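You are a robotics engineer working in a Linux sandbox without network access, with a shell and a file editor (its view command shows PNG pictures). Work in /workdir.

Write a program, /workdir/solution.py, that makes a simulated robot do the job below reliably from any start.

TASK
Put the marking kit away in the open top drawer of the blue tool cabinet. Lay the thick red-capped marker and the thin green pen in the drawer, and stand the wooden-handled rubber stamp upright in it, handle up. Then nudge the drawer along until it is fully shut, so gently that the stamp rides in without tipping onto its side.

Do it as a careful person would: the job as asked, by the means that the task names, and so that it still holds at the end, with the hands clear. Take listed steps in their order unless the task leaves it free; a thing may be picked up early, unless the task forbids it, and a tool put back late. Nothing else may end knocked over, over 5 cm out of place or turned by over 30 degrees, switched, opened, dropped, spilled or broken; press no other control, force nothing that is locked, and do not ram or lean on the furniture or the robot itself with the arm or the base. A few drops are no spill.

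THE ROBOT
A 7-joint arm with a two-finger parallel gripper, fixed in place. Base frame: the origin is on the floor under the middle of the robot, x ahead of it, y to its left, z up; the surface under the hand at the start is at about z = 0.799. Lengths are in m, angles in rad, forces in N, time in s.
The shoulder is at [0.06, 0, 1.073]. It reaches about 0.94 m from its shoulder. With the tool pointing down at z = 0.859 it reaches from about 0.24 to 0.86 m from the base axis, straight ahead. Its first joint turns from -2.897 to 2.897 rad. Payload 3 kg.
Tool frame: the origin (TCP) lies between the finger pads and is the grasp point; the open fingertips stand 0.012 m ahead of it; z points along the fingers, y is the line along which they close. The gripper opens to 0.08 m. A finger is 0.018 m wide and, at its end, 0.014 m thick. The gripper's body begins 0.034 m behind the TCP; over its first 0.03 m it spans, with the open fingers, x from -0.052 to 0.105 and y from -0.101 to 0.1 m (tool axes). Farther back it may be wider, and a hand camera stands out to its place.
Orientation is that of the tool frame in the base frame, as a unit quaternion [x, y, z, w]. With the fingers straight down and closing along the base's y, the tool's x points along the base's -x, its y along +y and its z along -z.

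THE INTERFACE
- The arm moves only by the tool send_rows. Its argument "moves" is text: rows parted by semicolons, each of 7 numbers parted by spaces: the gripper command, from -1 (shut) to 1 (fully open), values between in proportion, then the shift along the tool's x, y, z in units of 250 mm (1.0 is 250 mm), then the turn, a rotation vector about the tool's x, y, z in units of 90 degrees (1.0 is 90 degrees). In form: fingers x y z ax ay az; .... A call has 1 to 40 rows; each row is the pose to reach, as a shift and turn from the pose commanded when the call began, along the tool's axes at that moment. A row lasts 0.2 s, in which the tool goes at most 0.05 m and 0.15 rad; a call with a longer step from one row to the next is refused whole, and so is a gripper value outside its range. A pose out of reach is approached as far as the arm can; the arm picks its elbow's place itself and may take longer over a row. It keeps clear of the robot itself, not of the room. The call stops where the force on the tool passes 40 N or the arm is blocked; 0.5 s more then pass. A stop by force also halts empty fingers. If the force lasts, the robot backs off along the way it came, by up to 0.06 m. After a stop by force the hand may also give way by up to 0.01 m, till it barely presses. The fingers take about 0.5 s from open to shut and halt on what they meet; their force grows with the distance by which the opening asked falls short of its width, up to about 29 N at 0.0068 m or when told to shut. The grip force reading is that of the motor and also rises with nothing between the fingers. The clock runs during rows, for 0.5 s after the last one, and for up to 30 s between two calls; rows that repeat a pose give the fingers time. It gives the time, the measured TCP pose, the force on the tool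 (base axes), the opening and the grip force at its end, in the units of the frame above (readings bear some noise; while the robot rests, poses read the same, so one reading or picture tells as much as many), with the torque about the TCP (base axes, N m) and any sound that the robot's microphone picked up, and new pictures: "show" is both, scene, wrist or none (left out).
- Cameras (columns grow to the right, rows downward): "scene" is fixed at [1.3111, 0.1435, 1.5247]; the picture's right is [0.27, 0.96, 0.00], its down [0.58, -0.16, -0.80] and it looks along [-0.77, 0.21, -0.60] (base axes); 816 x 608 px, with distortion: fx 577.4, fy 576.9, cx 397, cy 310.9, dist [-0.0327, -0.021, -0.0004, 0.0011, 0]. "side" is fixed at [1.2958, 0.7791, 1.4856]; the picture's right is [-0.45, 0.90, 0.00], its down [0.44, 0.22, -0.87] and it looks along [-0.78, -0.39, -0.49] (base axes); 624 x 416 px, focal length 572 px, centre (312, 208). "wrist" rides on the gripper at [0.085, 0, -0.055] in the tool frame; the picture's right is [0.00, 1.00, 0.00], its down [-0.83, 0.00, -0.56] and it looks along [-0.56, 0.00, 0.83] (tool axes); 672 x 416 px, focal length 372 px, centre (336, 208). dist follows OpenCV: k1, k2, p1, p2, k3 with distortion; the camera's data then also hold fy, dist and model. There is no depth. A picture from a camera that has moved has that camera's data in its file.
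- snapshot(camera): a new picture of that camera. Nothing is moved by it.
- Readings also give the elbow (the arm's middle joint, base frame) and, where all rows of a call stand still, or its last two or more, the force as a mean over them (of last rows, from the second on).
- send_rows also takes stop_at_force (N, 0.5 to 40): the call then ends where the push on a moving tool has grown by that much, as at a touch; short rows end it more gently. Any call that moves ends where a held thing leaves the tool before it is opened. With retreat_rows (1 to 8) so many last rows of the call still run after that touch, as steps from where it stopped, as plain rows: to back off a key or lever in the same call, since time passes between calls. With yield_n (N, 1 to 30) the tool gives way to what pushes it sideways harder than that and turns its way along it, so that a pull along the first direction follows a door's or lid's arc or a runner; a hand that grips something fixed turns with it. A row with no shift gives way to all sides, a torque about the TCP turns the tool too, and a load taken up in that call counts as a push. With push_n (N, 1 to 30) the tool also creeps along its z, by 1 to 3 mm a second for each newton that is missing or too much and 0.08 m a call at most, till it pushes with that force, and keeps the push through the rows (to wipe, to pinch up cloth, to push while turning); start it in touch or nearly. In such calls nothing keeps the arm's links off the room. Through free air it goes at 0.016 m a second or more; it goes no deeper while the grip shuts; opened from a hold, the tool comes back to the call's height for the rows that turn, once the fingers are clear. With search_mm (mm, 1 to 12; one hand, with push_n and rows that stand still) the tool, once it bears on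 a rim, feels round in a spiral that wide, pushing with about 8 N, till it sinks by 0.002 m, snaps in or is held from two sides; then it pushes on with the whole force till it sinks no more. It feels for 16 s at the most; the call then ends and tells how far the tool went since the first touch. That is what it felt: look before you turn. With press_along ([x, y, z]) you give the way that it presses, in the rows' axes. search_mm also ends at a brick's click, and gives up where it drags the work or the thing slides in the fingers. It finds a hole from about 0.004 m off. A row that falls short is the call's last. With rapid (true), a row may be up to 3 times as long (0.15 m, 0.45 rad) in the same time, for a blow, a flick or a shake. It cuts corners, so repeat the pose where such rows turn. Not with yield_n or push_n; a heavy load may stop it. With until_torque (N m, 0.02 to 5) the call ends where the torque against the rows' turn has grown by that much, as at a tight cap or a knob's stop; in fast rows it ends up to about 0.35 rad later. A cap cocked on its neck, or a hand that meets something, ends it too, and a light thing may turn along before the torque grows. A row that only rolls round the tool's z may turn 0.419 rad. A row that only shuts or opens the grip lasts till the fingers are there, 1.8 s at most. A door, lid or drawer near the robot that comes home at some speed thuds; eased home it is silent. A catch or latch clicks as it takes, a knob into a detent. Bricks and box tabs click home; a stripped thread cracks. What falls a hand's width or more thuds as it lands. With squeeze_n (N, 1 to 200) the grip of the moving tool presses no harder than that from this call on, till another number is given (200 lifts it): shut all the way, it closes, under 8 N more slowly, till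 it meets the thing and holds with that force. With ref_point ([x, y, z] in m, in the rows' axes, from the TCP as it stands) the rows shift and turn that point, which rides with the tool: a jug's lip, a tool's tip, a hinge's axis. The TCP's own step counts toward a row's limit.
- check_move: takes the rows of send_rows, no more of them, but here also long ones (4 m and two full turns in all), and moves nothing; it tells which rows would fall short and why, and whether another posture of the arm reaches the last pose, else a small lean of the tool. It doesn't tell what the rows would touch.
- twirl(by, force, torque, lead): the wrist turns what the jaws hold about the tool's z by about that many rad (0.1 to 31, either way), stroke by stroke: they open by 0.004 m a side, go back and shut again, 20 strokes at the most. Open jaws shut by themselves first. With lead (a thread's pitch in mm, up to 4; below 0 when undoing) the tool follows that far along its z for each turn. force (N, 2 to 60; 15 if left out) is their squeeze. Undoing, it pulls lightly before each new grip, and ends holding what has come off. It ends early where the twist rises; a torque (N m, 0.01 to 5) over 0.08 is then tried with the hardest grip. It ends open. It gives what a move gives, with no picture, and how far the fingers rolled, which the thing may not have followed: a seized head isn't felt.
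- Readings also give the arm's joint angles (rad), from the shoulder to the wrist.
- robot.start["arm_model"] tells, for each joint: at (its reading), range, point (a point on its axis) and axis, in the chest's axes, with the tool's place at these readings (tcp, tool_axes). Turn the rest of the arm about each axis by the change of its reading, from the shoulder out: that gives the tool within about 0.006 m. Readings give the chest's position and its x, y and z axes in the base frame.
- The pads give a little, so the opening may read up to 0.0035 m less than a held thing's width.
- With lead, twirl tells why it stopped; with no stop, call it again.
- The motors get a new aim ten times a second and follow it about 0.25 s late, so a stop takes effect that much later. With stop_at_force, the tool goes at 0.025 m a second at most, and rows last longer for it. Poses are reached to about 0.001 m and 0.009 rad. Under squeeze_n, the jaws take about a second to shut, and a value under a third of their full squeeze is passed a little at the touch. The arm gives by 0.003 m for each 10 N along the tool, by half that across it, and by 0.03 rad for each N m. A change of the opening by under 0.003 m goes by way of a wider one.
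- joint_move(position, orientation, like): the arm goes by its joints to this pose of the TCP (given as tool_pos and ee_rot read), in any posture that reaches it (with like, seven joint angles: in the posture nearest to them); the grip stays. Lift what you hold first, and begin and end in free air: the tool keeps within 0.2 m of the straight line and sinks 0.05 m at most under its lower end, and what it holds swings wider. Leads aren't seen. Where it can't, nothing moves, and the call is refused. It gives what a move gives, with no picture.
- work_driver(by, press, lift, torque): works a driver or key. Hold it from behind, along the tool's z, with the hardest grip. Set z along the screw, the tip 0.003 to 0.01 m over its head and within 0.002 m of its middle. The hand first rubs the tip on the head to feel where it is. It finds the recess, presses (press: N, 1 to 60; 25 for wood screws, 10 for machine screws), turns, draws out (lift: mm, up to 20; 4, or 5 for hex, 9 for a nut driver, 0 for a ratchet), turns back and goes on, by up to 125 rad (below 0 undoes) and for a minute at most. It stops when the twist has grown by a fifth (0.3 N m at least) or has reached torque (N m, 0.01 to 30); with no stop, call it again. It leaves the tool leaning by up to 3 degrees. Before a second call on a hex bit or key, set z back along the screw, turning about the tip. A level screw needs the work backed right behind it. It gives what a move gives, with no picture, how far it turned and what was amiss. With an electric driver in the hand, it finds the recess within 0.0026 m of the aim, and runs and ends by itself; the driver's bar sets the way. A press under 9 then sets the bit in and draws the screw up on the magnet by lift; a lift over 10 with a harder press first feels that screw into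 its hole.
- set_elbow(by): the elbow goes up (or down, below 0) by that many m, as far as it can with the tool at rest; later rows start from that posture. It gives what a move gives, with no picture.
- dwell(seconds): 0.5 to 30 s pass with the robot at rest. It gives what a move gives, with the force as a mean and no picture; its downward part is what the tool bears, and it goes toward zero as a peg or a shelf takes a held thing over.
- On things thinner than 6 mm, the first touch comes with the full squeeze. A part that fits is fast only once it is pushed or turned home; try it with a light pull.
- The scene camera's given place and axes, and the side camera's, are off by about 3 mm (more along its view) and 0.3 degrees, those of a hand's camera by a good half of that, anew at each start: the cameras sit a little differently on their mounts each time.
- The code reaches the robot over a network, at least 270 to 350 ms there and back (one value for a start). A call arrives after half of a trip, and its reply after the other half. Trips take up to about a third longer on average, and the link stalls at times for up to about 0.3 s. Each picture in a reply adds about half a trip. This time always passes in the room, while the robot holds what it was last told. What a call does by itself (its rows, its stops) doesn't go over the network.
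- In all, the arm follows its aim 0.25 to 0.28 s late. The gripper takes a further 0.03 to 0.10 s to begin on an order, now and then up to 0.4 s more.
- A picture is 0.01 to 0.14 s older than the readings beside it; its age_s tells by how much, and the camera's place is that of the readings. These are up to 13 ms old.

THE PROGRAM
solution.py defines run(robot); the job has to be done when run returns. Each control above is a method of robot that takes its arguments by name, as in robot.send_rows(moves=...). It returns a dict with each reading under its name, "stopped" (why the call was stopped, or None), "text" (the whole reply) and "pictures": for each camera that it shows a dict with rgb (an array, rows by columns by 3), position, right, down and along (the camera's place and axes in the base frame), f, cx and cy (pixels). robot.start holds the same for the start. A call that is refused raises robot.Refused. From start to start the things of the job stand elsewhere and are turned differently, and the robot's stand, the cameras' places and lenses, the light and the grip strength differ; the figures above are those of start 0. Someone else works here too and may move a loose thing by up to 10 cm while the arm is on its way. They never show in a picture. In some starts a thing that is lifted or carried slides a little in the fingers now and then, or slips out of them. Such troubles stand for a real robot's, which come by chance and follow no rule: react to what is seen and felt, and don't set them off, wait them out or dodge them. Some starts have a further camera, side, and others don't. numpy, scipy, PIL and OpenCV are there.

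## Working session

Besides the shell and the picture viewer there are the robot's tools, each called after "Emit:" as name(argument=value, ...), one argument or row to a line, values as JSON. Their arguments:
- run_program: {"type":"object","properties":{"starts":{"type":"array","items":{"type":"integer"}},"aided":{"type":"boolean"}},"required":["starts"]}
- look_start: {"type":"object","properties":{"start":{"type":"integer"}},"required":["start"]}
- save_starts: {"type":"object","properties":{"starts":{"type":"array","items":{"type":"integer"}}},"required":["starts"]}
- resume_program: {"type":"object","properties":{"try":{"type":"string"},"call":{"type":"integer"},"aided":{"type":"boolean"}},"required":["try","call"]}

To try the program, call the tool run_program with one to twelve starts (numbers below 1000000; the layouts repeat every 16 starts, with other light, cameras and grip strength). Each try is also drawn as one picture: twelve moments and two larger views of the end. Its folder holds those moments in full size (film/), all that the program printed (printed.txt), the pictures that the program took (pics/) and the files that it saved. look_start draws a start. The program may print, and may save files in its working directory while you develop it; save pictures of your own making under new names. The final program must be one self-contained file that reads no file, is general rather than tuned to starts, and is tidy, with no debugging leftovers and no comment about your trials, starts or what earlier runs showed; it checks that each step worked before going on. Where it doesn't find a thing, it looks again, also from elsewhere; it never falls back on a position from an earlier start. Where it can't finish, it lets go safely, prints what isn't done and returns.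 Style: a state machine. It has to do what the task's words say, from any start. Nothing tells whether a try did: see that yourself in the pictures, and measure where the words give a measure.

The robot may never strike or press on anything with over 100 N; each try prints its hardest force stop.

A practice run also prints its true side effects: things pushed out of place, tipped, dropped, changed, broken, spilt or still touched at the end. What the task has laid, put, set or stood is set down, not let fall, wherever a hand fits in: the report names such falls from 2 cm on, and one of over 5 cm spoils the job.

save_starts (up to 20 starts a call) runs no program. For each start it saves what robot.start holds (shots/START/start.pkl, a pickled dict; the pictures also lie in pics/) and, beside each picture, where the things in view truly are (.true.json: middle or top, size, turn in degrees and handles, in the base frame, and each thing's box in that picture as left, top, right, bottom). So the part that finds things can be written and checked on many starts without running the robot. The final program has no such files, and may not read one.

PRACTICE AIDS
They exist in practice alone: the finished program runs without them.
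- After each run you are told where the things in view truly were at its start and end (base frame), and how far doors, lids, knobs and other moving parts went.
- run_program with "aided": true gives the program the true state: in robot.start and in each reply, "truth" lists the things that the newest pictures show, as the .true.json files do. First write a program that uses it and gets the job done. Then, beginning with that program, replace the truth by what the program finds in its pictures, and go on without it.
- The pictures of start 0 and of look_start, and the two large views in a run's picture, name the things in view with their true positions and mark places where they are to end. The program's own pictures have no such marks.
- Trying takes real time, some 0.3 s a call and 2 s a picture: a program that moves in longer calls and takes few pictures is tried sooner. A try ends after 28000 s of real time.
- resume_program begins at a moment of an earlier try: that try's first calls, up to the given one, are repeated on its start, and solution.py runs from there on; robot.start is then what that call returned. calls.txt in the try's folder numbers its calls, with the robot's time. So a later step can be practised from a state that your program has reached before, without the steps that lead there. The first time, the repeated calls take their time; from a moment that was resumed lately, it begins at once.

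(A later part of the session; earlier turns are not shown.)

Emit:
resume_program(
  try="runs/007_start27",
  call=17,
)

```text
start 27: the program ran to its end; ended at 45 s after 5 calls; force stops 0; side effects: none; picture: runs/011_start27/film.png
truly, at the start (base frame, m): marker pen middle [0.629, 0.385, 0.969], turned 57.0 degrees; top tool cabinet drawer inside top [0.636, 0.07, 0.799], turned -45.0 degrees; pen middle [0.624, 0.467, 0.965], turned 59.0 degrees; rubber stamp middle [0.816, 0.402, 0.999], turned 143.0 degrees; top tool cabinet drawer middle [0.565, -0.001, 0.841], slid to 0.36 (shut 0.0, open 0.375)
truly, at the end (base frame, m): marker pen middle [0.681, -0.025, 0.808], turned 44.0 degrees; top tool cabinet drawer inside top [0.636, 0.07, 0.799], turned -45.0 degrees; pen middle [0.624, 0.467, 0.965], turned 59.0 degrees; rubber stamp middle [0.816, 0.402, 0.999], turned 143.0 degrees; top tool cabinet drawer middle [0.565, -0.001, 0.841], slid to 0.36 (shut 0.0, open 0.375); lab beaker middle [0.953, 0.122, 1.007], turned 45.0 degrees
truly, parts that move: top tool cabinet drawer slides from 0 (shut) to 375 (open) mm: 360 at the start, 360 to 360 on the way, 360 at the end; second tool cabinet drawer slides from 0 (shut) to 375 (open) mm: 0 at the start, 0 to 0 on the way, 0 at the end
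```

```bash
cd /workdir && cat build.sh && wc -l src/*.py && cat src/a_head.py src/d_job.py
```

```text
# sh build.sh [extra dev files...]
cd /workdir && cat src/a_head.py src/b_vision.py src/c_plan.py src/d_job.py "$@" > solution.py && python3 -m py_compile solution.py
  118 src/a_head.py
  449 src/b_vision.py
  475 src/c_plan.py
  508 src/d_job.py
 1550 total
"""Put the marking kit away in the tool cabinet's top drawer and ease the drawer shut.

The cabinet and the three things are found by fitting their shapes to the pictures.
Grips, resting places, viewpoints and routes are chosen among sampled candidates by
reach and clearance. A state machine (class Job) does the steps and checks each one.
Lengths are in m, angles in rad, forces in N; places are in the base frame unless noted.
"""
import collections
import copy
import enum
import functools
import itertools
from dataclasses import dataclass
from typing import NamedTuple

import cv2
import numpy as np
from scipy.spatial import KDTree
from scipy.spatial.transform import Rotation

UP = np.array([0.0, 0.0, 1.0])


# --------------------------------------------------------------------------- geometry

def unit(vectors):
    return vectors / (np.linalg.norm(vectors, axis=-1, keepdims=True) + 1e-12)


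def dot(a, b):
    return (a * b).sum(-1)


def wrapped(angle):
    return (angle + np.pi) % (2 * np.pi) - np.pi


def turn(rotvec):
    return Rotation.from_rotvec(rotvec).as_matrix()


def yawed(angle):
    return turn(np.multiply.outer(angle, UP))


def swing(start, end):
    """The smallest rotation that takes one direction to another."""
    normal = np.cross(start, end)
    return turn(unit(normal) * np.arctan2(np.linalg.norm(normal), start @ end))


def grid(*values):
    """All combinations of the given values, one per row."""
    return np.array(list(itertools.product(*values)), float)


class Frame(NamedTuple):
    place: np.ndarray
    axes: np.ndarray

    def outward(self, points):
        return np.asarray(points) @ self.axes.T + self.place

    def inward(self, points):
        return (np.asarray(points) - self.place) @ self.axes

    def carrying(self, inner):
        return Frame(self.outward(inner.place), self.axes @ inner.axes)

    def seen_from(self, outer):
        return Frame(outer.inward(self.place), outer.axes.T @ self.axes)


def corners(box):
    """A box is given by its spans: ((x0, x1), (y0, y1), (z0, z1))."""
    return grid(*box)


def solids(frame, boxes):
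    """The corners of each box, a little enlarged, in the base frame."""
    return [frame.outward(corners([(min(span) - 0.002, max(span) + 0.002) for span in box])) for box in boxes]


def skin(box, spacing):
    """Points all over the faces of a box."""
    points = grid(*(np.linspace(a, b, int(np.ceil(abs(b - a) / spacing)) + 1) for a, b in box))
    return points[np.isclose(points[:, :, None], box).any((1, 2))]


def box_distance(boxes, points):
    """Signed distance of points from the nearest of some boxes, all in one frame."""
    coordinates = np.ascontiguousarray(np.moveaxis(np.atleast_2d(points), -1, 0), np.float32)
    nearest = np.inf
    for box in boxes:
        x, y, z = (np.abs(values - float(a + b) / 2) - abs(float(b - a)) / 2 for values, (a, b) in zip(coordinates, box))
        outside = np.sqrt(np.maximum(x, 0) ** 2 + np.maximum(y, 0) ** 2 + np.maximum(z, 0) ** 2)
        nearest = np.minimum(nearest, outside + np.minimum(np.maximum(np.maximum(x, y), z), 0))
    return nearest


def climb(score, start, steps, halvings):
    """Pattern search for the parameters with the highest score."""
    best, top = np.array(start, float), score(np.array(start, float))
    moves = np.diag(steps)
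    moves = [*moves, *(a + sign * b for a, b in itertools.combinations(moves, 2) for sign in (1, -1))]
    for level in range(halvings + 1):
        for _ in range(12):
            before = top
            for move, sign in itertools.product(moves, (1, -1)):
                trial = best + sign * move / 2 ** level
                value = score(trial)
                if value > top:
                    best, top = trial, value
            if top == before:
                break
    return best, top


# --------------------------------------------------------------------------- moving the arm

class Setback(Exception):
    """A step did not work; the job goes on from what is then seen."""


class Arm:
    """The robot, moved by stances."""

    ROW_TIME, MOST_ROWS, CEILING = 0.2, 40, 1.2

    def __init__(self, robot):
        self.robot, self.reading = robot, robot.start
        self.opening = FULL_OPENING

    @property
    def tool(self):
        return Frame(np.array(self.reading["tool_pos"]), Rotation.from_quat(self.reading["ee_rot"]).as_matrix())

    @property
    def last_joint(self):
        return self.reading["joint angles"][6]

    @property
    def stance(self):
        return stances_of(*self.tool, last_joint=self.last_joint)

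    @property
    def width(self):
        return self.reading["grip_width"]

    def send(self, steps, openings, **options):
        """Send rows of shifts and turns. Returns why the call was stopped, or None."""
        rows = np.column_stack([2 * np.array(openings) / FULL_OPENING - 1, steps[:, :3] / 0.25, steps[:, 3:] / (np.pi / 2)])
        moves = ";".join(" ".join(f"{value:.5f}" for value in row) for row in rows)
        self.reading = self.robot.send_rows(moves=moves, **options)
        self.opening = openings[-1]
        return self.reading["stopped"]

    def follow(self, stances, **options):
        tool = self.tool
        turns = Rotation.from_matrix(tool.axes.T @ axes_of(stances)).as_rotvec()
        return self.send(np.column_stack([tool.inward(stances[:, :3]), turns]), [self.opening] * len(stances), **options)

    def glide(self, goal, speed=0.2):
        """Go to a stance through free air, easing in and out; speed is the highest on the way."""
        start = self.stance
        shift = np.linalg.norm((goal - start)[:3])
        rotation = np.abs((goal - start)[3]) + np.linalg.norm((goal - start)[4:])
        if shift < 0.0015 and rotation < 0.012:
            return
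        count = int(np.ceil(1.5 * max(shift, rotation * 0.32) / (speed * self.ROW_TIME))) + 1
        if count > self.MOST_ROWS or rotation > 2.6:
            self.glide(between(start, goal, [0.5])[0], speed)
            self.glide(goal, speed)
            return
        shares = np.arange(1, count + 1) / count
        stopped = self.follow(between(start, goal, shares ** 2 * (3 - 2 * shares)))
        if stopped:
            raise Setback(f"the move was {stopped}")

    def feel(self, goal, speed, force):
        """Go slowly toward a stance till the push grows by that force. Returns why it stopped early, or None."""
        start = self.stance
        count = int(np.clip(np.ceil(np.linalg.norm((goal - start)[:3]) / (speed * self.ROW_TIME)), 2, self.MOST_ROWS))
        return self.follow(between(start, goal, np.arange(1, count + 1) / count), stop_at_force=force)

    def fingers(self, opening, step=0.02):
        """Open or shut the fingers where the tool is, by that much in each row."""
        if abs(opening - self.opening) > 0.001:
            count = max(1, int(abs(opening - self.width) / step))
            openings = [*np.linspace(self.width, opening, count + 1)[1:].clip(0, FULL_OPENING), opening]
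            self.send(np.zeros((len(openings), 6)), openings)

    def rise(self, height, speed):
        self.glide(lifted(self.stance, np.clip(self.CEILING - self.stance[2], 0, height)), speed)

    def withdraw(self):
        """Draw the fingers back from what is between them, lift the hand and open it."""
        if self.stance[2] < self.CEILING:
            self.glide(within_reach(backed(self.stance, 0.045)), 0.06)
            self.rise(0.06, 0.1)
        self.fingers(FULL_OPENING)

    def keep_elbow_up(self):
        sag = posture(*self.tool).elbow[2] - self.reading["elbow"][2]
        if sag > 0.02:
            self.reading = self.robot.set_elbow(by=float(sag))

    def view(self, camera, reply=None):
        """A picture without what the robot itself hides; a new one unless a reply is given."""
        picture = (reply or self.robot.snapshot(camera=camera))["pictures"][camera]
        hiding = solids(self.tool, finger_boxes(self.width))
        if camera != "wrist":
            middles, radii = limbs(self.stance[None])
            ball = unit(skin(((-1, 1),) * 3, 1))
            hiding += solids(self.tool, HAND_BOXES) + [middle + radius * ball for middle, radius in zip(middles[0], radii)]
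        return View(picture).without(hiding)


# --------------------------------------------------------------------------- the job

class State(enum.Enum):
    LOCATE = enum.auto()      # find the cabinet and its open drawer
    SURVEY = enum.auto()      # look over the top from close by
    CHOOSE = enum.auto()      # decide what to move next, and by which grip
    SEARCH = enum.auto()      # look for a thing whose place isn't known well
    APPROACH = enum.auto()    # hover before the thing and look again
    GRIP = enum.auto()
    CARRY = enum.auto()
    SET_DOWN = enum.auto()
    INSPECT = enum.auto()     # see that all three are in the drawer as asked
    NUDGE = enum.auto()
    CONFIRM = enum.auto()     # see that the drawer is shut
    RECOVER = enum.auto()
    GIVE_UP = enum.auto()
    END = enum.auto()


class Move(NamedTuple):
    shape: Shape
    seen: Sighting
    grip: Grip
    destination: Destination


class Job:
    """Each state has a method of its name, which returns the next state."""

    MOST_STEPS, MOST_SETBACKS, MOST_GRIPS, MOST_LOOKS, MOST_NUDGES = 250, 24, 10, 7, 4
    RUN_UP = 0.03           # how far before the handle the nudge begins
    SAFE_TILT = 0.22        # from which the stamp rights itself when let go
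    SHUT_WITHIN = 0.007     # a gap that can't be told from none
    SEARCH_AREAS = (("top", (-HALF_WIDTH, 0.0)), ("drawer", (-DRAWER_HALF_WIDTH, DRAWER_HALF_WIDTH)),
                    ("top", (0.0, HALF_WIDTH)))

    def __init__(self, robot):
        self.arm = Arm(robot)
        self.fixed_cameras = [name for name in robot.start["pictures"] if name != "wrist"]
        self.views = []             # of the whole room, while the cabinet isn't found
        self.cabinet = None
        self.things = {}            # the newest sighting of each thing that is not in the hand
        self.from_afar = {}         # the newest sighting of each thing by each fixed camera
        self.laid = set()           # what the hand has set down in the drawer
        self.abandoned = set()
        self.looks = {shape: [] for shape in KIT}       # stances from which a thing was looked for in vain
        self.unreached = []         # goals on the way to which the empty hand was stopped
        self.failed_grips = []
        self.tries = collections.Counter()
        self.sought = self.move = self.held = None
        self.closing = self.felt_home = self.shut = False

    def run(self):
        state = State.LOCATE
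        while state is not State.END:
            if not (self.may_try("steps", self.MOST_STEPS) and self.tries["setbacks"] <= self.MOST_SETBACKS):
                state = State.GIVE_UP
            try:
                state = getattr(self, "do_" + state.name.lower())()
            except (Setback, self.arm.robot.Refused) as setback:
                print(f"{state.name.lower()}: {setback}")
                self.tries["setbacks"] += 1
                state = State.END if state is State.GIVE_UP else State.RECOVER
        undone = [f"the {shape.name} is not put away" for shape in KIT if not self.is_stowed(shape)]
        undone += [] if self.shut else ["the drawer is not shut"]
        print("Not done: " + "; ".join(undone) + "." if undone else "The kit is put away and the drawer is shut.")

    def may_try(self, what, most):
        self.tries[what] += 1
        return self.tries[what] <= most

    # ----- what is known

    @property
    def room(self):
        return Room(self.cabinet, dict(self.things))

    def is_sighted(self, shape):
        return shape in self.things and self.things[shape].distance < NEAR

    def rests_in_drawer(self, shape):
        return shape in self.things and self.things[shape].surface == "drawer" and self.things[shape].rest == 0

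    def is_stowed(self, shape):
        return shape in self.laid and self.rests_in_drawer(shape)

    def unsighted(self):
        return [shape for shape in KIT if shape not in self.abandoned and not self.is_sighted(shape)]

    def doubt(self, shape):
        """Take what is known of a thing as a mere hint, so that it is looked at anew."""
        if shape in self.things:
            self.things[shape] = self.things[shape]._replace(distance=NEAR)

    def look(self, cameras=()):
        """Bring all places up to date. Returns the wrist camera's view and the things that it shows."""
        view = self.arm.view("wrist")
        self.cabinet.add_marks(view)
        self.cabinet.settle()
        self.cabinet.add_cloth(view)
        sighted, shown = {shape: self.things[shape] for shape in KIT if self.is_sighted(shape)}, set()
        for shape, seen, views in find_things(view, self.cabinet, sighted):
            if seen and (seen.distance < NEAR or shape not in sighted):
                self.things[shape] = seen
                shown.add(shape)
            elif shape in self.things and is_gone(views, shape, self.things[shape]):
                del self.things[shape]
        for camera in cameras:
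            self.look_from_afar(camera, self.arm.view(camera), set(KIT) - shown)
        return view, shown

    def look_from_afar(self, camera, view, unshown):
        """Let a fixed camera give hints on things that have moved where the wrist camera doesn't see them."""
        for shape, seen, views in find_things(view, self.cabinet, {}):
            if seen is None or match(views[seen.surface], shape, seen.frame).visible < 0.85:
                continue
            known, before = self.things.get(shape), self.from_afar.get((camera, shape))
            self.from_afar[camera, shape] = seen
            changed = before is None or apart(shape, seen, before) > 0.012
            if shape in unshown and changed and (known is None or apart(shape, seen, known) > 0.028):
                self.things[shape] = seen._replace(distance=max(seen.distance, NEAR))

    # ----- steps that several states use

    def go(self, goals):
        """Take the empty hand to the first of the goals to which there is a way. Returns whether there was one."""
        routes = (self.room.route(self.arm.stance, goal, self.arm.width) for goal in goals)
        route = next(filter(None, routes), None)
        if route is None:
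            return False
        self.unreached.append(route[-1])
        for stance in route:
            self.arm.glide(stance)
        self.unreached.pop()
        self.arm.keep_elbow_up()
        return True

    def aim_at(self, points, shunned=()):
        """Point the wrist camera at some points, if there is a way to a viewpoint."""
        self.go(viewpoints(self.room, points, self.arm.stance, [*shunned, *self.unreached]))
        self.arm.fingers(FULL_OPENING)

    def stretch_of(self, surface, across):
        """Points all over a stretch of the top or of the drawer."""
        _, (front, back), (height, _) = self.cabinet.surfaces()[surface]
        along = np.linspace(front, back, 7) if surface == "top" else np.linspace(front + 0.03, back - 0.04, 7)
        return self.cabinet.frame.outward(grid(np.linspace(*across, 7), along, [height]))

    def destinations(self, room, shape, out_of_the_way=False):
        """Where a thing may be taken next, the most direct way first."""
        seen = room.things[shape]
        if out_of_the_way and seen.surface == "top":
            yield on_top(room, shape)
        yield in_drawer(room, shape)
        if seen.rest > 0:
            yield on_top(room, shape)
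            if next(grips(room, shape, self.arm.stance, seen.rest, ()), None):
                yield for_standing_up(room, shape, self.arm.stance)

    def plan(self, room, shape, out_of_the_way=False):
        shunned = self.failed_grips + [backed(stance, -HOVER) for stance in self.unreached]
        if self.tries[shape] < self.MOST_GRIPS:
            for destination in self.destinations(room, shape, out_of_the_way):
                grip = plan_grip(room, shape, self.arm.stance, destination, shunned)
                if grip:
                    return Move(shape, room.things[shape], grip, destination)
        return None

    def moves(self, shape):
        """Plans for a thing, and then for what is in its way; None for each that can't be made."""
        room = self.room
        yield self.plan(room, shape)
        others = [other for other in room.things if other is not shape]
        for blockers in (*([other] for other in others), others):
            if self.plan(room.without(*blockers), shape):
                for other in blockers:
                    yield self.plan(room, other, out_of_the_way=True)

    def check_places(self, cameras=()):
        """Make sure that the things near the hand are still where they were."""
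        before = dict(self.things)
        self.look(cameras)
        for shape, known in before.items():
            now = self.things.get(shape)
            near = any(np.linalg.norm(seen.frame.place - self.arm.tool.place) < 0.25 for seen in (known, now) if seen)
            if near and (now is None or now.rest != known.rest or apart(shape, now, known) > 0.012):
                raise Setback(f"the {shape.name} is not where it was")

    def is_holding(self):
        return self.held is not None and self.arm.opening == 0 and self.arm.width > 0.4 * self.held.width

    def check_hold(self):
        if not self.is_holding():
            raise Setback(f"the {self.held.shape.name} is no longer in the fingers")

    def set_down(self, surface, rest):
        """Lower the held thing till it is felt to touch, and let it go."""
        arm, held, floor = self.arm, self.held, self.cabinet.surfaces()[surface][2][0]
        height = landing_height(arm.tool.axes, held, floor, rest)
        for force in (3, 6):
            arm.feel(lifted(arm.stance, height - 0.015 - arm.stance[2]), 0.006, force)
            self.check_hold()
            if arm.stance[2] < height + 0.006:
                break
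        place = np.append(arm.tool.outward(held.frame.place)[:2], floor + held.shape.rests[rest][1])
        self.things[held.shape] = Sighting(Frame(place, levelled(arm.tool.axes, held, rest) @ held.frame.axes), surface, rest, 0.3)
        if (surface, rest) == ("drawer", 0):
            self.laid.add(held.shape)
        arm.fingers(held.release_opening, 0.004)
        self.held = None
        arm.withdraw()

    # ----- the states

    def do_locate(self):
        arm = self.arm
        views = {camera: arm.view(camera, None if self.views else arm.robot.start) for camera in (*self.fixed_cameras, "wrist")}
        self.views += views.values()
        cabinet = Cabinet.find(self.views)
        openings = [opening for opening in map(cabinet.drawer_opening, self.views) if opening is not None] if cabinet else []
        if not openings:
            if not self.may_try("turns", 3):
                print("no cabinet with an open drawer is to be seen")
                return State.GIVE_UP
            joint = LAST_JOINT_MIDDLE + 1.6 * (2 - self.tries["turns"])
            arm.glide(lifted(arm.stance, 0.03) + [0, 0, 0, arm.last_joint - joint, 0, 0])
            return State.LOCATE
        self.cabinet, cabinet.opening = cabinet, float(np.median(openings))
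        for camera in self.fixed_cameras:
            self.look_from_afar(camera, views[camera], KIT)
        return State.SURVEY

    def do_survey(self):
        across = [self.cabinet.frame.inward(seen.frame.place)[0] for seen in self.things.values() if seen.surface == "top"]
        middle = np.clip(np.mean(across or [0.0]), 0.17 - HALF_WIDTH, HALF_WIDTH - 0.17)
        self.aim_at(self.stretch_of("top", (middle - 0.17, middle + 0.17)))
        self.look()
        return State.CHOOSE

    def do_choose(self):
        if self.unsighted():
            self.sought = self.unsighted()[0]
            return State.SEARCH
        todo = [shape for shape in KIT if not self.is_stowed(shape) and shape not in self.abandoned]
        if not todo:
            return State.GIVE_UP if self.abandoned else State.INSPECT
        move = next(filter(None, self.moves(todo[0])), None)
        if move:
            self.move = move
            return State.APPROACH
        if self.may_try(("second look", todo[0]), 2):
            self.doubt(todo[0])
        elif self.rests_in_drawer(todo[0]):
            print(f"the {todo[0].name} is left in the drawer as it fell")
            self.laid.add(todo[0])
        else:
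            print(f"there is no way to grip the {todo[0].name}")
            self.abandoned.add(todo[0])
        return State.CHOOSE

    def do_search(self):
        shape, looks = self.sought, self.looks[self.sought]
        hint = self.things.get(shape)
        if hint:
            points = hint.frame.outward(shape.anchor) + grid([-0.08, 0, 0.08], [-0.08, 0, 0.08], [0])
        else:
            points = self.stretch_of(*self.SEARCH_AREAS[len(looks) % len(self.SEARCH_AREAS)])
        self.aim_at(points, looks)
        self.things.pop(shape, None)
        self.look(self.fixed_cameras)
        looks.append(self.arm.stance)
        if self.is_sighted(shape):
            looks.clear()
        elif len(looks) >= self.MOST_LOOKS:
            print(f"the {shape.name} is nowhere to be seen")
            self.abandoned.add(shape)
        return State.CHOOSE

    def do_approach(self):
        shape = self.move.shape
        if not self.go([within_reach(backed(self.move.grip.stance, HOVER))]):
            raise Setback(f"there is no way to the {shape.name}")
        self.arm.fingers(FULL_OPENING)
        self.look(self.fixed_cameras[:1])
        before, state = self.move, self.do_choose()
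        same = state is State.APPROACH and self.move.shape is shape and apart(shape, self.move.seen, before.seen) < 0.02
        return State.GRIP if same else state

    def do_grip(self):
        arm, shape, grip = self.arm, self.move.shape, self.move.grip
        if not self.go([within_reach(backed(grip.stance, HOVER))]):
            raise Setback(f"there is no way to the {shape.name}")
        arm.fingers(grip.opening)
        arm.glide(within_reach(backed(grip.stance, 0.045)), 0.08)
        self.check_places(self.fixed_cameras[:1])
        self.tries[shape] += 1
        close = backed(grip.stance, 0.008)
        if arm.feel(close, 0.02, 5) and np.linalg.norm((arm.stance - close)[:3]) > 0.004:
            self.failed_grips.append(grip.stance)
            raise Setback("the hand met something on the way down")
        self.check_places()
        arm.feel(lifted(grip.stance, -0.003) if grip.on_surface else grip.stance, 0.004, 3)
        miss = frame_of(grip.stance).inward(arm.tool.place)
        arm.fingers(0.0, 0.005)
        if not 0.6 * grip.held.width < arm.width < grip.held.width + 0.008:
            self.failed_grips.append(grip.stance)
            raise Setback(f"the fingers did not close on the {shape.name}")
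        self.held = grip.held._replace(frame=Frame(grip.held.frame.place - miss * [1, 0, 1], grip.held.frame.axes))
        self.laid.discard(shape)
        del self.things[shape]
        arm.rise(0.025, 0.06)
        return State.CARRY

    def do_carry(self):
        self.check_hold()
        room, shape = self.room, self.held.shape
        for destination in (self.move.destination, on_top(room, shape)):
            route = carry_route(room, self.held, self.arm.stance, destination)
            if route:
                self.move = self.move._replace(destination=destination)
                for stance in route:
                    self.arm.glide(stance, 0.15)
                    self.check_hold()
                return State.SET_DOWN
        raise Setback(f"there is no way to carry the {shape.name}")

    def do_set_down(self):
        arm, (shape, frame, _), (surface, rest, *_) = self.arm, self.held, self.move.destination
        if shape.stands and rest == 0:
            seen = fit_held(arm.view("wrist"), shape, arm.tool, frame)
            if seen and seen.axes[:, 2] @ frame.axes[:, 2] < np.cos(self.SAFE_TILT) and self.may_try("levelling", 8):
                self.held = self.held._replace(frame=seen)
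                return State.CARRY
        self.set_down(surface, rest)
        if shape not in self.look()[1]:
            self.doubt(shape)
        return State.CHOOSE

    def do_inspect(self):
        across = [self.cabinet.frame.inward(seen.frame.place)[0] for seen in self.things.values()]
        self.aim_at(self.stretch_of("drawer", (min(across) - 0.05, max(across) + 0.05)))
        view, shown = self.look()
        self.cabinet.opening = self.cabinet.drawer_opening(view) or self.cabinet.opening
        if shown != set(KIT) and self.may_try("inspections", 1):
            for shape in set(KIT) - shown:
                self.doubt(shape)
        self.closing = not self.unsighted() and all(map(self.is_stowed, KIT))
        return State.NUDGE if self.closing else State.CHOOSE

    def do_nudge(self):
        """Touch the handle softly, walk the drawer in at an even pace, and creep up to its stop."""
        arm, cabinet = self.arm, self.cabinet
        if not self.may_try("nudges", self.MOST_NUDGES):
            return State.GIVE_UP
        inward = np.append(cabinet.frame.axes[:, 1], np.zeros(3))
        arm.fingers(0.0)
        if not self.go(stance - self.RUN_UP * inward for stance in nudges(self.room, arm.stance)):
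            raise Setback("there is no way to the drawer's handle")
        home = arm.stance + (self.RUN_UP + cabinet.opening) * inward
        for gap, speed in ((cabinet.opening - 0.015, 0.008), (0.025, 0.025), (-0.015, 0.006)):
            goal = home - gap * inward
            if (goal - arm.stance) @ inward > 0.002 and arm.feel(goal, speed, 6 + 4 * self.tries["nudges"]):
                break
        cabinet.opening = max((home - arm.stance) @ inward, 0.0)
        self.felt_home = cabinet.opening < self.SHUT_WITHIN
        arm.glide(arm.stance - 0.04 * inward, 0.06)
        arm.rise(0.12, 0.15)
        return State.CONFIRM

    def do_confirm(self):
        cabinet = self.cabinet
        self.aim_at(cabinet.frame.outward(grid([-0.12, 0, 0.12], np.array([-0.08, 0.02]) - cabinet.opening, [HANDLE_Z])))
        view = self.arm.view("wrist")
        cabinet.add_marks(view)
        cabinet.settle()
        opening = cabinet.drawer_opening(view)
        self.shut = self.felt_home and (opening is None or opening < self.SHUT_WITHIN)
        if self.shut:
            return State.END
        cabinet.opening = max(cabinet.opening, opening or 0.0)
        return State.NUDGE

    def do_recover(self):
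        arm = self.arm
        if self.cabinet is None:
            return State.LOCATE
        if self.is_holding():
            arm.rise(0.03, 0.06)
            return State.CARRY
        self.held = None
        arm.fingers(max(arm.opening, 0.04), 0.01)
        arm.withdraw()
        if self.closing:
            return State.CONFIRM
        self.look(self.fixed_cameras)
        return State.CHOOSE

    def do_give_up(self):
        if self.is_holding():
            surface = "top" if self.cabinet.frame.inward(self.arm.tool.place)[1] > 0 else "drawer"
            self.set_down(surface, self.move.seen.rest)
        else:
            self.arm.withdraw()
        return State.END


def run(robot):
    Job(robot).run()
```

```bash
cd /workdir && cat src/c_plan.py
```

```text
# --------------------------------------------------------------------------- the arm's shape and reach
# A stance is a pose of the tool as six numbers: x, y, z, its heading about the vertical,
# and its roll and pitch away from pointing down. Headings are not wrapped, so that going
# evenly from one stance to another turns the last joint the way round that it can go.

DOWN = np.diag([-1.0, 1.0, -1.0])
SHOULDER = np.array([0.06, 0.0, 1.073])
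UPPER_ARM, FOREARM, FOREARM_BEND, WRIST_OFFSET, HAND_LENGTH = 0.3266, 0.3928, 0.2116, 0.088, 0.207
EASY_REACH, FULL_REACH = 0.685, 0.713
LAST_JOINT_MIDDLE, LAST_JOINT_SWING = -0.785, 2.86
FULL_OPENING = 0.08
WRIST_CAMERA = Frame(np.array([0.085, 0.0, -0.055]), turn([0, -0.596, 0]) @ yawed(np.pi / 2))
HAND_BOXES = (((-0.026, 0.026), (-0.102, 0.102), (-0.055, -0.034)), ((-0.033, 0.033), (-0.104, 0.104), (-0.12, -0.055)),
              ((-0.053, -0.03), (-0.018, 0.018), (-0.088, -0.048)), ((0.07, 0.112), (-0.02, 0.02), (-0.09, -0.05)),
              ((0.033, 0.07), (-0.008, 0.008), (-0.105, -0.07)))
HAND_POINTS = np.vstack([skin(box, 0.021) for box in HAND_BOXES])
FLANGE_BALLS = np.array([[0, 0, -0.15], [0, 0, -0.2], [0, 0, -0.25], [-0.03, -0.03, -0.15]])


def finger_boxes(opening):
    half = opening / 2
    return [((-depth, depth), (side * (half + inner), side * (half + outer)), height)
            for side in (1, -1)
            for depth, inner, outer, height in ((0.009, 0, 0.014, (-0.01, 0.012)), (0.011, 0.008, 0.026, (-0.036, -0.012)))]


@functools.lru_cache(maxsize=None)
def finger_points(opening):
    return np.vstack([skin(box, 0.01) for box in finger_boxes(opening)])


def axes_of(stances):
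    lean = np.concatenate([stances[..., 4:6], np.zeros_like(stances[..., :1])], -1)
    return yawed(stances[..., 3]) @ DOWN @ turn(lean)


def frame_of(stance):
    return Frame(stance[:3], axes_of(stance))


def placed(points, stances):
    """Points of the tool frame, in the base frame for each of the stances."""
    return points @ axes_of(stances).transpose(0, 2, 1) + stances[:, None, :3]


class Posture(NamedTuple):
    elbow: np.ndarray
    wrist: np.ndarray
    wrist_axis: np.ndarray
    stretch: np.ndarray
    twist: np.ndarray
    bend: np.ndarray
    last_joint: np.ndarray


def posture(places, axes):
    """How the arm holds the tool with its elbow up."""
    x, y, z = np.moveaxis(axes, -1, 0)
    flange = places - HAND_LENGTH * z
    forearm = unit(flange - SHOULDER)
    for _ in range(5):
        offset = unit(forearm - dot(forearm, z)[..., None] * z)
        wrist = flange - WRIST_OFFSET * offset
        stretch = np.linalg.norm(wrist - SHOULDER, axis=-1)
        ahead = unit(wrist - SHOULDER)
        above = unit(UP - ahead[..., 2:] * ahead)
        rise, dip = (np.arccos(np.clip((a * a + stretch ** 2 - b * b) / (2 * a * stretch), -1, 1))[..., None]
                     for a, b in ((UPPER_ARM, FOREARM), (FOREARM, UPPER_ARM)))
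        forearm = np.cos(dip + FOREARM_BEND) * ahead - np.sin(dip + FOREARM_BEND) * above
    elbow = SHOULDER + UPPER_ARM * (np.cos(rise) * ahead + np.sin(rise) * above)
    wrist_axis = np.cross(z, offset)
    twist, bend = (np.arccos(np.clip(cosine, -1, 1)) for cosine in (dot(wrist_axis, np.cross(ahead, above)), dot(forearm, z)))
    last_joint = LAST_JOINT_MIDDLE + wrapped(np.arctan2(dot(offset, y), -dot(offset, x)) - LAST_JOINT_MIDDLE)
    return Posture(elbow, wrist, wrist_axis, stretch, twist, bend, last_joint)


def stances_of(places, axes, last_joint=None):
    """The stances for poses of the tool."""
    level_z = axes[..., 2, :]
    lean = np.stack([level_z[..., 1], -level_z[..., 0], np.zeros(level_z.shape[:-1])], -1)
    lean = -unit(lean) * np.arccos(np.clip(-level_z[..., 2:], -1, 1))
    level = axes @ turn(-lean)
    heading = np.arctan2(-level[..., 1, 0], -level[..., 0, 0])
    if last_joint is None:
        last_joint = posture(places, axes).last_joint
    expected = np.arctan2(places[..., 1], places[..., 0] - SHOULDER[0]) - last_joint
    return np.concatenate([places, (expected + wrapped(heading - expected))[..., None], lean[..., :2]], -1)


def strain(stances):
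    """0 for an easy posture, rising to 1 at the arm's limits."""
    arm = posture(stances[:, :3], axes_of(stances))
    return np.maximum.reduce([
        np.zeros(len(stances)),
        (arm.stretch - EASY_REACH) / (FULL_REACH - EASY_REACH),
        (0.29 - np.linalg.norm((arm.wrist - SHOULDER)[:, :2], axis=1)) / 0.10,
        (0.35 - np.linalg.norm((stances[:, :3] - SHOULDER)[:, :2], axis=1)) / 0.09,
        (arm.twist - 1.0) / 0.7,
        (0.6 - arm.bend) / 0.35,
        (arm.bend - 2.2) / 0.3,
        (np.abs(arm.last_joint - LAST_JOINT_MIDDLE) - (LAST_JOINT_SWING - 0.55)) / 0.4])


def within_reach(stances, stretch=FULL_REACH - 0.0005):
    """Draw stances that lie too far out toward the shoulder."""
    stances = np.array(stances, float)
    for _ in range(2):
        arm = posture(stances[..., :3], axes_of(stances))
        stances[..., :2] -= unit((arm.wrist - SHOULDER)[..., :2]) * np.maximum(arm.stretch - stretch, 0)[..., None]
    return stances


def backed(stances, distance):
    """The stances moved back along the fingers."""
    return stances - distance * np.concatenate([axes_of(stances)[..., 2], np.zeros_like(stances[..., :3])], -1)


def lifted(stance, height):
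    return within_reach(stance + [0, 0, height, 0, 0, 0])


def between(start, goal, shares):
    return within_reach(start + np.outer(shares, goal - start))


def limbs(stances):
    """Balls round the wrist and the forearm: middles for each stance, and radii."""
    arm = posture(stances[:, :3], axes_of(stances))
    wrist = arm.wrist[:, None] + arm.wrist_axis[:, None] * np.array([-0.055, 0, 0.055])[:, None]
    forearm = arm.wrist[:, None] + (arm.elbow - arm.wrist)[:, None] * np.array([0.25, 0.5, 0.75, 1])[:, None]
    return np.concatenate([placed(FLANGE_BALLS, stances), wrist, forearm], 1), np.repeat([0.052, 0.062, 0.08], [4, 3, 4])


# --------------------------------------------------------------------------- planning

AMPLE = 0.02        # more room than this is no better
HOVER = 0.09        # how far before a grip the hand stops to look
TIP_GAP = 0.001     # left between fingertips and a surface
KNOB_DEPTH = 0.003  # how far past the middle of the stamp's knob the TCP goes


class Held(NamedTuple):
    shape: Shape
    frame: Frame        # in the tool frame
    width: float        # between the fingers

    @property
    def points(self):
        return self.frame.outward(self.shape.skin)

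    @property
    def release_opening(self):
        return self.width + (0.03 if self.shape.stands else 0.018)


class Room:
    """What the arm has to keep clear of."""

    def __init__(self, cabinet, things, opening=None):
        self.cabinet, self.things = cabinet, things
        out = cabinet.opening if opening is None else opening
        across, inner = (-HALF_WIDTH, HALF_WIDTH), DRAWER_HALF_WIDTH
        self.floors = [(across, (0, DEPTH), (0, TOP_Z)), ((-inner, inner), (-out, 0), (0.7, DRAWER_Z))]
        self.walls = [
            (across, (0, RIM_WIDTH), (0.7, RIM_Z)), (across, (DEPTH - RIM_WIDTH, DEPTH), (0.7, RIM_Z)),
            ((-inner - 0.02, inner + 0.02), (-out - HANDLE_DEPTH, -out + PANEL_THICKNESS), (0.7, PANEL_Z)),
            ((-2, 2), (DEPTH + 0.01, 1), (0, 3)), ((-2, -HALF_WIDTH - 0.34), (0, 1), (0, 3))]
        for side in (1, -1):
            self.walls += [((side * (HALF_WIDTH - RIM_WIDTH), side * HALF_WIDTH), (0, DEPTH), (0.7, RIM_Z)),
                           ((side * inner, side * (inner + 0.02)), (-out, 0), (0.7, DRAWER_SIDE_Z))]
        # Glassware hardly shows in pictures, so the part of the top that is beyond the kit is shunned.
        kit = [cabinet.frame.inward(seen.frame.place)[0] for seen in things.values() if seen.surface == "top"]
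        self.walls.append(((max([0.0, *kit]) + 0.125, HALF_WIDTH + 0.1), (0.02, DEPTH), (TOP_Z, TOP_Z + 0.17)))

    def without(self, *shapes):
        room = copy.copy(self)
        room.things = {shape: seen for shape, seen in self.things.items() if shape not in shapes}
        return room

    def including(self, shape, seen):
        room = self.without(shape)
        room.things[shape] = seen
        return room

    def from_things(self, points):
        gaps = [box_distance(shape.boxes, seen.frame.inward(points)) - 0.001 - 0.007 * seen.distance
                for shape, seen in self.things.items()]
        return np.min([np.ones(points.shape[:-1]), *gaps], 0)

    def distance(self, points):
        """From the nearest wall or thing."""
        return np.minimum(box_distance(self.walls, self.cabinet.frame.inward(points)) - 0.002, self.from_things(points))

    def height(self, points):
        """From the nearest surface that things lie on."""
        return box_distance(self.floors, self.cabinet.frame.inward(points))

    def from_cloth(self, points):
        return KDTree(self.cabinet.cloth).query(points, distance_upper_bound=0.05)[0]

    def spare(self, stances, opening, held=None, landing=True):
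        """The room left at each stance, AMPLE at most. For a landing, fingertips and load may go down to a surface."""
        tips = finger_points(opening) if held is None else np.vstack([finger_points(opening), held.points])
        tips = placed(tips, stances)
        height = self.height(tips).min(1)
        if landing:
            height = np.where(height > -0.003, AMPLE, height)
        balls, radii = limbs(stances)
        body = np.concatenate([placed(HAND_POINTS, stances), balls], 1)
        radii = np.concatenate([np.full(len(HAND_POINTS), 0.003), radii])
        gaps = np.minimum(self.distance(body), self.height(body)) - radii
        return np.minimum.reduce([height, self.distance(tips).min(1), gaps.min(1), np.full(len(stances), AMPLE)])

    def leg_spare(self, start, goal, opening, held, landing):
        count = int(max(np.linalg.norm((goal - start)[:3]) / 0.015, np.linalg.norm((goal - start)[3:]) / 0.12)) + 2
        stances = between(start, goal, np.linspace(0, 1, count))
        if strain(stances).max() > max(1.0, strain(stances[:1])[0]) + 0.05:
            return -1.0
        return self.spare(stances, opening, held, landing).min()

    def route(self, start, goal, opening, held=None):
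        """Stances that lead up, across and down to the goal. None if there is no way.

        A load is carried as low as is safe; the empty hand passes over whatever may stand on the top."""
        heights = [1.065, 1.1, 1.13, 1.17, 1.22]
        if held is not None or np.linalg.norm((goal - start)[:2]) < 0.03:
            low = (0.85, 0.87, 0.9, 0.93, 0.965, 1.0, 1.015, 1.03, 1.045)
            heights = [0.0, *(height for height in (*low, *heights) if height > max(start[2], goal[2]) - 0.005)]
        least = min(0.0, self.spare(start[None], opening, held)[0]) - 0.002
        best, most = None, least
        for height in heights:
            corner = [stance if stance[2] > height - 0.005 else within_reach([*stance[:2], height, *stance[3:]], 0.708)
                      for stance in (start, goal)]
            upright = min(self.leg_spare(start, corner[0], opening, held, True),
                          self.leg_spare(corner[1], goal, opening, held, True))
            if upright < least:
                continue
            spare = self.leg_spare(*corner, opening, held, False)
            if spare > most + 0.002:
                best, most = [*corner, goal], spare
            if spare > AMPLE - 0.003:
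                break
        return best


def crowding(spare):
    return np.where(spare > 0, 1.5 * (1 - spare / AMPLE) ** 2, np.inf)


def effort(stances):
    value = strain(stances)
    return np.where(value <= 1, value ** 2, np.inf)


def cheapest(costs, surcharge, most, batch=80):
    """Indices in the order of cost plus surcharge; the surcharge is worked out only as far as needed."""
    order = np.argsort(costs)[:np.isfinite(costs).sum()]
    totals = np.full(len(costs), np.inf)
    for first in range(0, len(order), batch):
        chosen = order[first:first + batch]
        totals[chosen] = costs[chosen] + surcharge(chosen)
        bound = costs[order[first + batch]] if first + batch < len(order) else np.inf
        while totals.min() < bound:
            index = totals.argmin()
            totals[index] = np.inf
            yield index
            most -= 1
            if most == 0:
                return


def travel(stances, start):
    return 0.3 * np.linalg.norm(stances[:, :3] - start[:3], axis=1) + 0.08 * np.linalg.norm(stances[:, 3:] - start[3:], axis=1)


def likeness(stances, shunned, radius):
    """How much each stance is like some that are to be shunned."""
    return sum(np.maximum(1 - np.abs(wrapped(stances[:, 3] - stance[3])), 0)
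               * (np.linalg.norm(stances[:, :3] - stance[:3], axis=1) < radius) for stance in shunned)


class Destination(NamedTuple):
    surface: str
    rest: int
    spots: np.ndarray   # x, y and the turn away from the drawer's travel, in the cabinet's frame
    costs: np.ndarray


def spots_on(cabinet, surface, margin):
    (left, right), (front, back), _ = cabinet.surfaces()[surface]
    back = back if surface == "top" else 0.0
    return grid(np.arange(left + 0.06, right - 0.05, 0.03), np.arange(front + margin, back - 0.06, 0.03),
                np.radians(np.arange(0, 360, 15)))


def in_drawer(room, shape):
    """The stamp goes in the middle, the rods beside it. Lengthwise to the travel, none rolls or tips easily."""
    spots = spots_on(room.cabinet, "drawer", 0.08)
    x, y, skew = spots.T
    aside = 4 * np.abs(x) if shape.stands else 8 * np.maximum(0.15 - np.abs(x), 0)
    middle = (PANEL_THICKNESS - room.cabinet.opening) / 2
    return Destination("drawer", 0, spots, aside + 2 * np.abs(y - middle) + 0.6 * np.abs(np.sin(skew)))


def on_top(room, shape):
    """Out of the way of the other things."""
    spots = spots_on(room.cabinet, "top", 0.05)
    free = room.without(shape).from_things(room.cabinet.frame.outward(spots * [1, 1, 0] + TOP_Z * UP))
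    return Destination("top", 0, spots, 30 * np.maximum(0.16 - free, 0) + 3 * np.abs(spots[:, 1] - DEPTH / 3))


def for_standing_up(room, shape, start):
    """Places in the drawer from which the fallen stamp, lying as it does, could be stood up."""
    cabinet, rest = room.cabinet, room.things[shape].rest
    rotvec, height = shape.rests[rest]
    places = grid([0, -0.08, 0.08], [(PANEL_THICKNESS - cabinet.opening) / 2], np.radians([0, 180, 45, 135, 225, 315]))

    def is_handy(spot):
        frame = Frame(np.array([*spot[:2], DRAWER_Z + height]), yawed(np.pi / 2 + spot[2]) @ turn(rotvec))
        then = room.including(shape, Sighting(cabinet.frame.carrying(frame), "drawer", rest, 1.5))
        return any(plan_grip(then, shape, start, destination(then, shape)) for destination in (in_drawer, on_top))

    spots = np.reshape(list(itertools.islice(filter(is_handy, places), 4)), (-1, 3))
    return Destination("drawer", rest, spots, 0.3 * np.arange(len(spots)))


class Grip(NamedTuple):
    stance: np.ndarray
    opening: float
    held: Held
    on_surface: bool    # whether the fingertips go right down, as for a thin thing


def grip_options(shape, rest, wanted_rest):
    """Rows of: which hold, the heading away from its direction, roll, pitch, skew, and the play of each finger."""
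    if shape.stands and rest == 0:
        return grid([0], np.radians(np.arange(0, 360, 10)), [0], np.radians(np.arange(-50, 61, 5)), [0], [0.02, 0.012])
    if rest != wanted_rest:
        return grid([0], [0, np.pi], [0], np.radians(np.arange(-60, 61, 5)), [0, -0.25, 0.25, -0.5, 0.5], [0.014, 0.007])
    roll = 7 * shape.holds[0].width
    return grid(range(len(shape.holds)), [0, np.pi], [0, -roll, roll], np.radians(np.linspace(-25, 50, 10)),
                [0, -0.3, 0.3, -0.55, 0.55, -0.8, 0.8], [0.011, 0.006])


def grips(room, shape, start, wanted_rest, shunned):
    """Ways to grip a thing, the best first."""
    seen = room.things[shape]
    floor = room.cabinet.surfaces()[seen.surface][2][0]
    which, heading, roll, pitch, skew, play = grip_options(shape, seen.rest, wanted_rest).T
    point, along, width, aligns = (np.array(values)[which.astype(int)] for values in zip(*shape.holds))
    along = along @ seen.frame.axes.T
    along[along[:, 2] > 0.99] = seen.frame.axes[:, 0]
    opening = np.minimum(2 * play + (width + 0.018 * np.abs(np.sin(skew))) / np.cos(skew), FULL_OPENING)
    spots = seen.frame.outward(point)
    axes = axes_of(np.column_stack([spots, np.arctan2(along[:, 1], along[:, 0]) + heading + skew, roll, pitch]))
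    tip = np.column_stack([np.full(len(axes), 0.009), opening / 2 + 0.014, np.full(len(axes), 0.012)])
    room_below = (spots[:, 2] - floor - TIP_GAP - dot(np.abs(axes[:, 2]), tip)) / -axes[:, 2, 2]
    stances = stances_of(spots + np.minimum(room_below, KNOB_DEPTH)[:, None] * axes[..., 2], axes)

    up_later = seen.frame.axes @ turn(shape.rests[wanted_rest][0])[2]
    lean_now, lean_later = (np.arccos(np.clip(-axes[..., 2] @ up, -1, 1)) for up in (UP, up_later))
    costs = (8 * np.linalg.norm(point, axis=1) + 0.6 * (lean_now ** 2 + lean_later ** 2) + 0.6 * (roll != 0)
             + 2 * np.abs(skew) + 0.3 * (play < play.max()) + 0.15 * np.abs(np.sin(heading))
             + 0.7 * np.minimum(pitch, 0) ** 2 + effort(stances) + travel(stances, start) + likeness(stances, shunned, 0.015))
    costs[(lean_later > 1.6) | (np.abs(along[:, 2]) > 0.6)] = np.inf
    others, own, swivel = room.without(shape), seen.frame.outward(shape.skin), skew * aligns

    def surcharge(chosen):
        local = (own - stances[chosen, None, :3]) @ axes[chosen]
        spare, cloth, astride = np.empty((3, len(chosen)))
        for gap in np.unique(opening[chosen]):
            same = opening[chosen] == gap
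            group = stances[chosen[same]]
            spare[same] = np.minimum(others.spare(group, gap), others.spare(backed(group, 0.02), gap))
            cloth[same] = room.from_cloth(placed(finger_points(gap), group)).min(1)
            astride[same] = box_distance(finger_boxes(gap), local[same]).min(1)
        palm = box_distance(HAND_BOXES, local).min(1)
        swung = (own - spots[chosen, None]) @ yawed(-swivel[chosen]) + spots[chosen, None]
        blocked = (astride < 0.002) | ((swivel[chosen] != 0) & (others.distance(swung).min(1) < 0.002))
        return crowding(np.minimum(spare, 2 * palm - 0.006)) + np.where(blocked, np.inf, 3 * (cloth < 0.007))

    for index in cheapest(costs, surcharge, 25):
        gripped = Frame(spots[index], yawed(swivel[index])).carrying(Frame(seen.frame.place - spots[index], seen.frame.axes))
        held = Held(shape, gripped.seen_from(frame_of(stances[index])), width[index])
        yield Grip(stances[index], opening[index], held, shape is PEN)


def levelled(tool_axes, held, rest):
    """The tool's axes, turned as little as brings the held thing into that way of resting."""
    return swing(tool_axes @ held.frame.axes @ turn(held.shape.rests[rest][0])[2], UP) @ tool_axes


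def landing_height(axes, held, floor, rest):
    """The TCP's height at which the held thing or a fingertip touches the floor."""
    resting = floor + held.shape.rests[rest][1] - axes[..., 2, :] @ held.frame.place
    tips = (axes[..., 2, :] @ finger_points(held.release_opening).T).min(-1)
    return np.maximum(resting, floor - tips)


def landings(room, held, start, destination):
    """Stances that set the held thing down, well apart from other things; the best first."""
    cabinet, (surface, rest, spots, costs) = room.cabinet, destination
    if not len(spots):
        return
    floor = cabinet.surfaces()[surface][2][0]
    tool_axes = levelled(axes_of(start), held, rest)
    length = tool_axes @ held.frame.axes @ turn(held.shape.rests[rest][0])[0]
    axes = yawed(cabinet.stand[2] + np.pi / 2 + spots[:, 2] - np.arctan2(length[1], length[0])) @ tool_axes
    places = cabinet.frame.outward(spots) - axes @ held.frame.place
    places[:, 2] = landing_height(axes, held, floor, rest)
    stances = stances_of(places, axes)
    if placed(HAND_POINTS, stances[:1])[..., 2].min() < floor:
        return

    def surcharge(chosen):
        load = placed(held.points, stances[chosen])
        clear = np.minimum(room.distance(load), room.from_cloth(load)).min(1)
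        spare = np.minimum(*(room.spare(backed(stances[chosen], by), held.release_opening) for by in (0.0, 0.05)))
        return 2 * crowding(np.minimum(spare, (clear - 0.015) / 2.5))

    for index in cheapest(costs + effort(stances) + 2 * travel(stances, start), surcharge, 12):
        yield stances[index]


def carry_route(room, held, start, destination):
    """The way to just above the best landing that can be reached. None if there is none."""
    routes = (room.route(start, lifted(landing, 0.02), held.width, held) for landing in landings(room, held, start, destination))
    return next(filter(None, routes), None)


def plan_grip(room, shape, start, destination, shunned=()):
    """The best grip that can be reached and from which the thing can be taken to the destination, or None."""
    for grip in grips(room, shape, start, destination.rest, shunned):
        if (room.route(start, backed(grip.stance, HOVER), FULL_OPENING)
                and carry_route(room.without(shape), grip.held, lifted(grip.stance, 0.025), destination)):
            return grip
    return None


def viewpoints(room, points, start, shunned=()):
    """Stances from which the wrist camera shows the points, the best first; away from the shunned ones."""
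    distance, heading, pitch = grid([0.24, 0.3, 0.36, 0.42, 0.5], np.radians(np.arange(0, 360, 15)),
                                    np.radians([-10, 0, 12, 24, 36])).T
    axes = axes_of(np.column_stack([np.zeros((len(pitch), 3)), heading, np.zeros(len(pitch)), pitch]))
    aim = unit(WRIST_CAMERA.axes @ [0, -0.12, 1])
    places = points.mean(0) - distance[:, None] * (axes @ aim) - axes @ WRIST_CAMERA.place
    stances = within_reach(stances_of(places, axes), EASY_REACH)
    local = WRIST_CAMERA.inward((points - stances[:, None, :3]) @ axes)
    u, v = np.moveaxis(local[..., :2] / np.maximum(local[..., 2:], 1e-3), -1, 0)
    eyes = placed(WRIST_CAMERA.place[None], stances)
    shown = (np.abs(u) < 0.87) & (v > -0.53) & (v < np.where(np.abs(u) < 0.33, 0.53, 0.25)) & room.cabinet.in_sight(eyes, points)
    sight = unit(eyes[:, 0] - points.mean(0))
    costs = (4 * (1 - shown.mean(1)) + 1.5 * distance + 1.5 * (1 - sight[:, 2])
             + effort(stances) + travel(stances, start) + likeness(stances, shunned, 0.2))
    for index in cheapest(costs, lambda chosen: 3 * crowding(room.spare(stances[chosen], FULL_OPENING, landing=False)), 12):
        yield stances[index]


def nudges(room, start):
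    """Stances in which the shut fingertips just touch the handle's lip, the best first."""
    cabinet = room.cabinet
    x, lean, heading = grid(np.arange(-0.15, 0.151, 0.05), [0.3, 0.42, 0.55], [np.pi / 2, -np.pi / 2]).T
    axes = turn(np.outer(lean, [1, 0, 0])) @ yawed(heading) @ DOWN
    tips = corners(((-0.009, 0.009), (0, 0), (0.012, 0.012))) @ axes.transpose(0, 2, 1)
    leading = tips[np.arange(len(x)), tips[..., 1].argmax(1)]
    lip = np.column_stack([x, np.full(len(x), -cabinet.opening - HANDLE_DEPTH), np.full(len(x), HANDLE_LIP_Z)])
    stances = stances_of(cabinet.frame.outward(lip - leading), cabinet.frame.axes @ axes)
    inward = np.append(cabinet.frame.axes[:, 1], np.zeros(3))
    shut = Room(cabinet, {}, opening=0.0)
    costs = (3 * np.abs(x) + np.abs(lean - 0.42) + travel(stances, start)
             + np.max([effort(stances + run * inward) for run in np.linspace(-0.04, cabinet.opening + 0.02, 12)], 0)
             + crowding(shut.spare(stances + (cabinet.opening - 0.025) * inward, 0.0)))
    return [stances[index] for index in np.argsort(costs) if np.isfinite(costs[index])]
```

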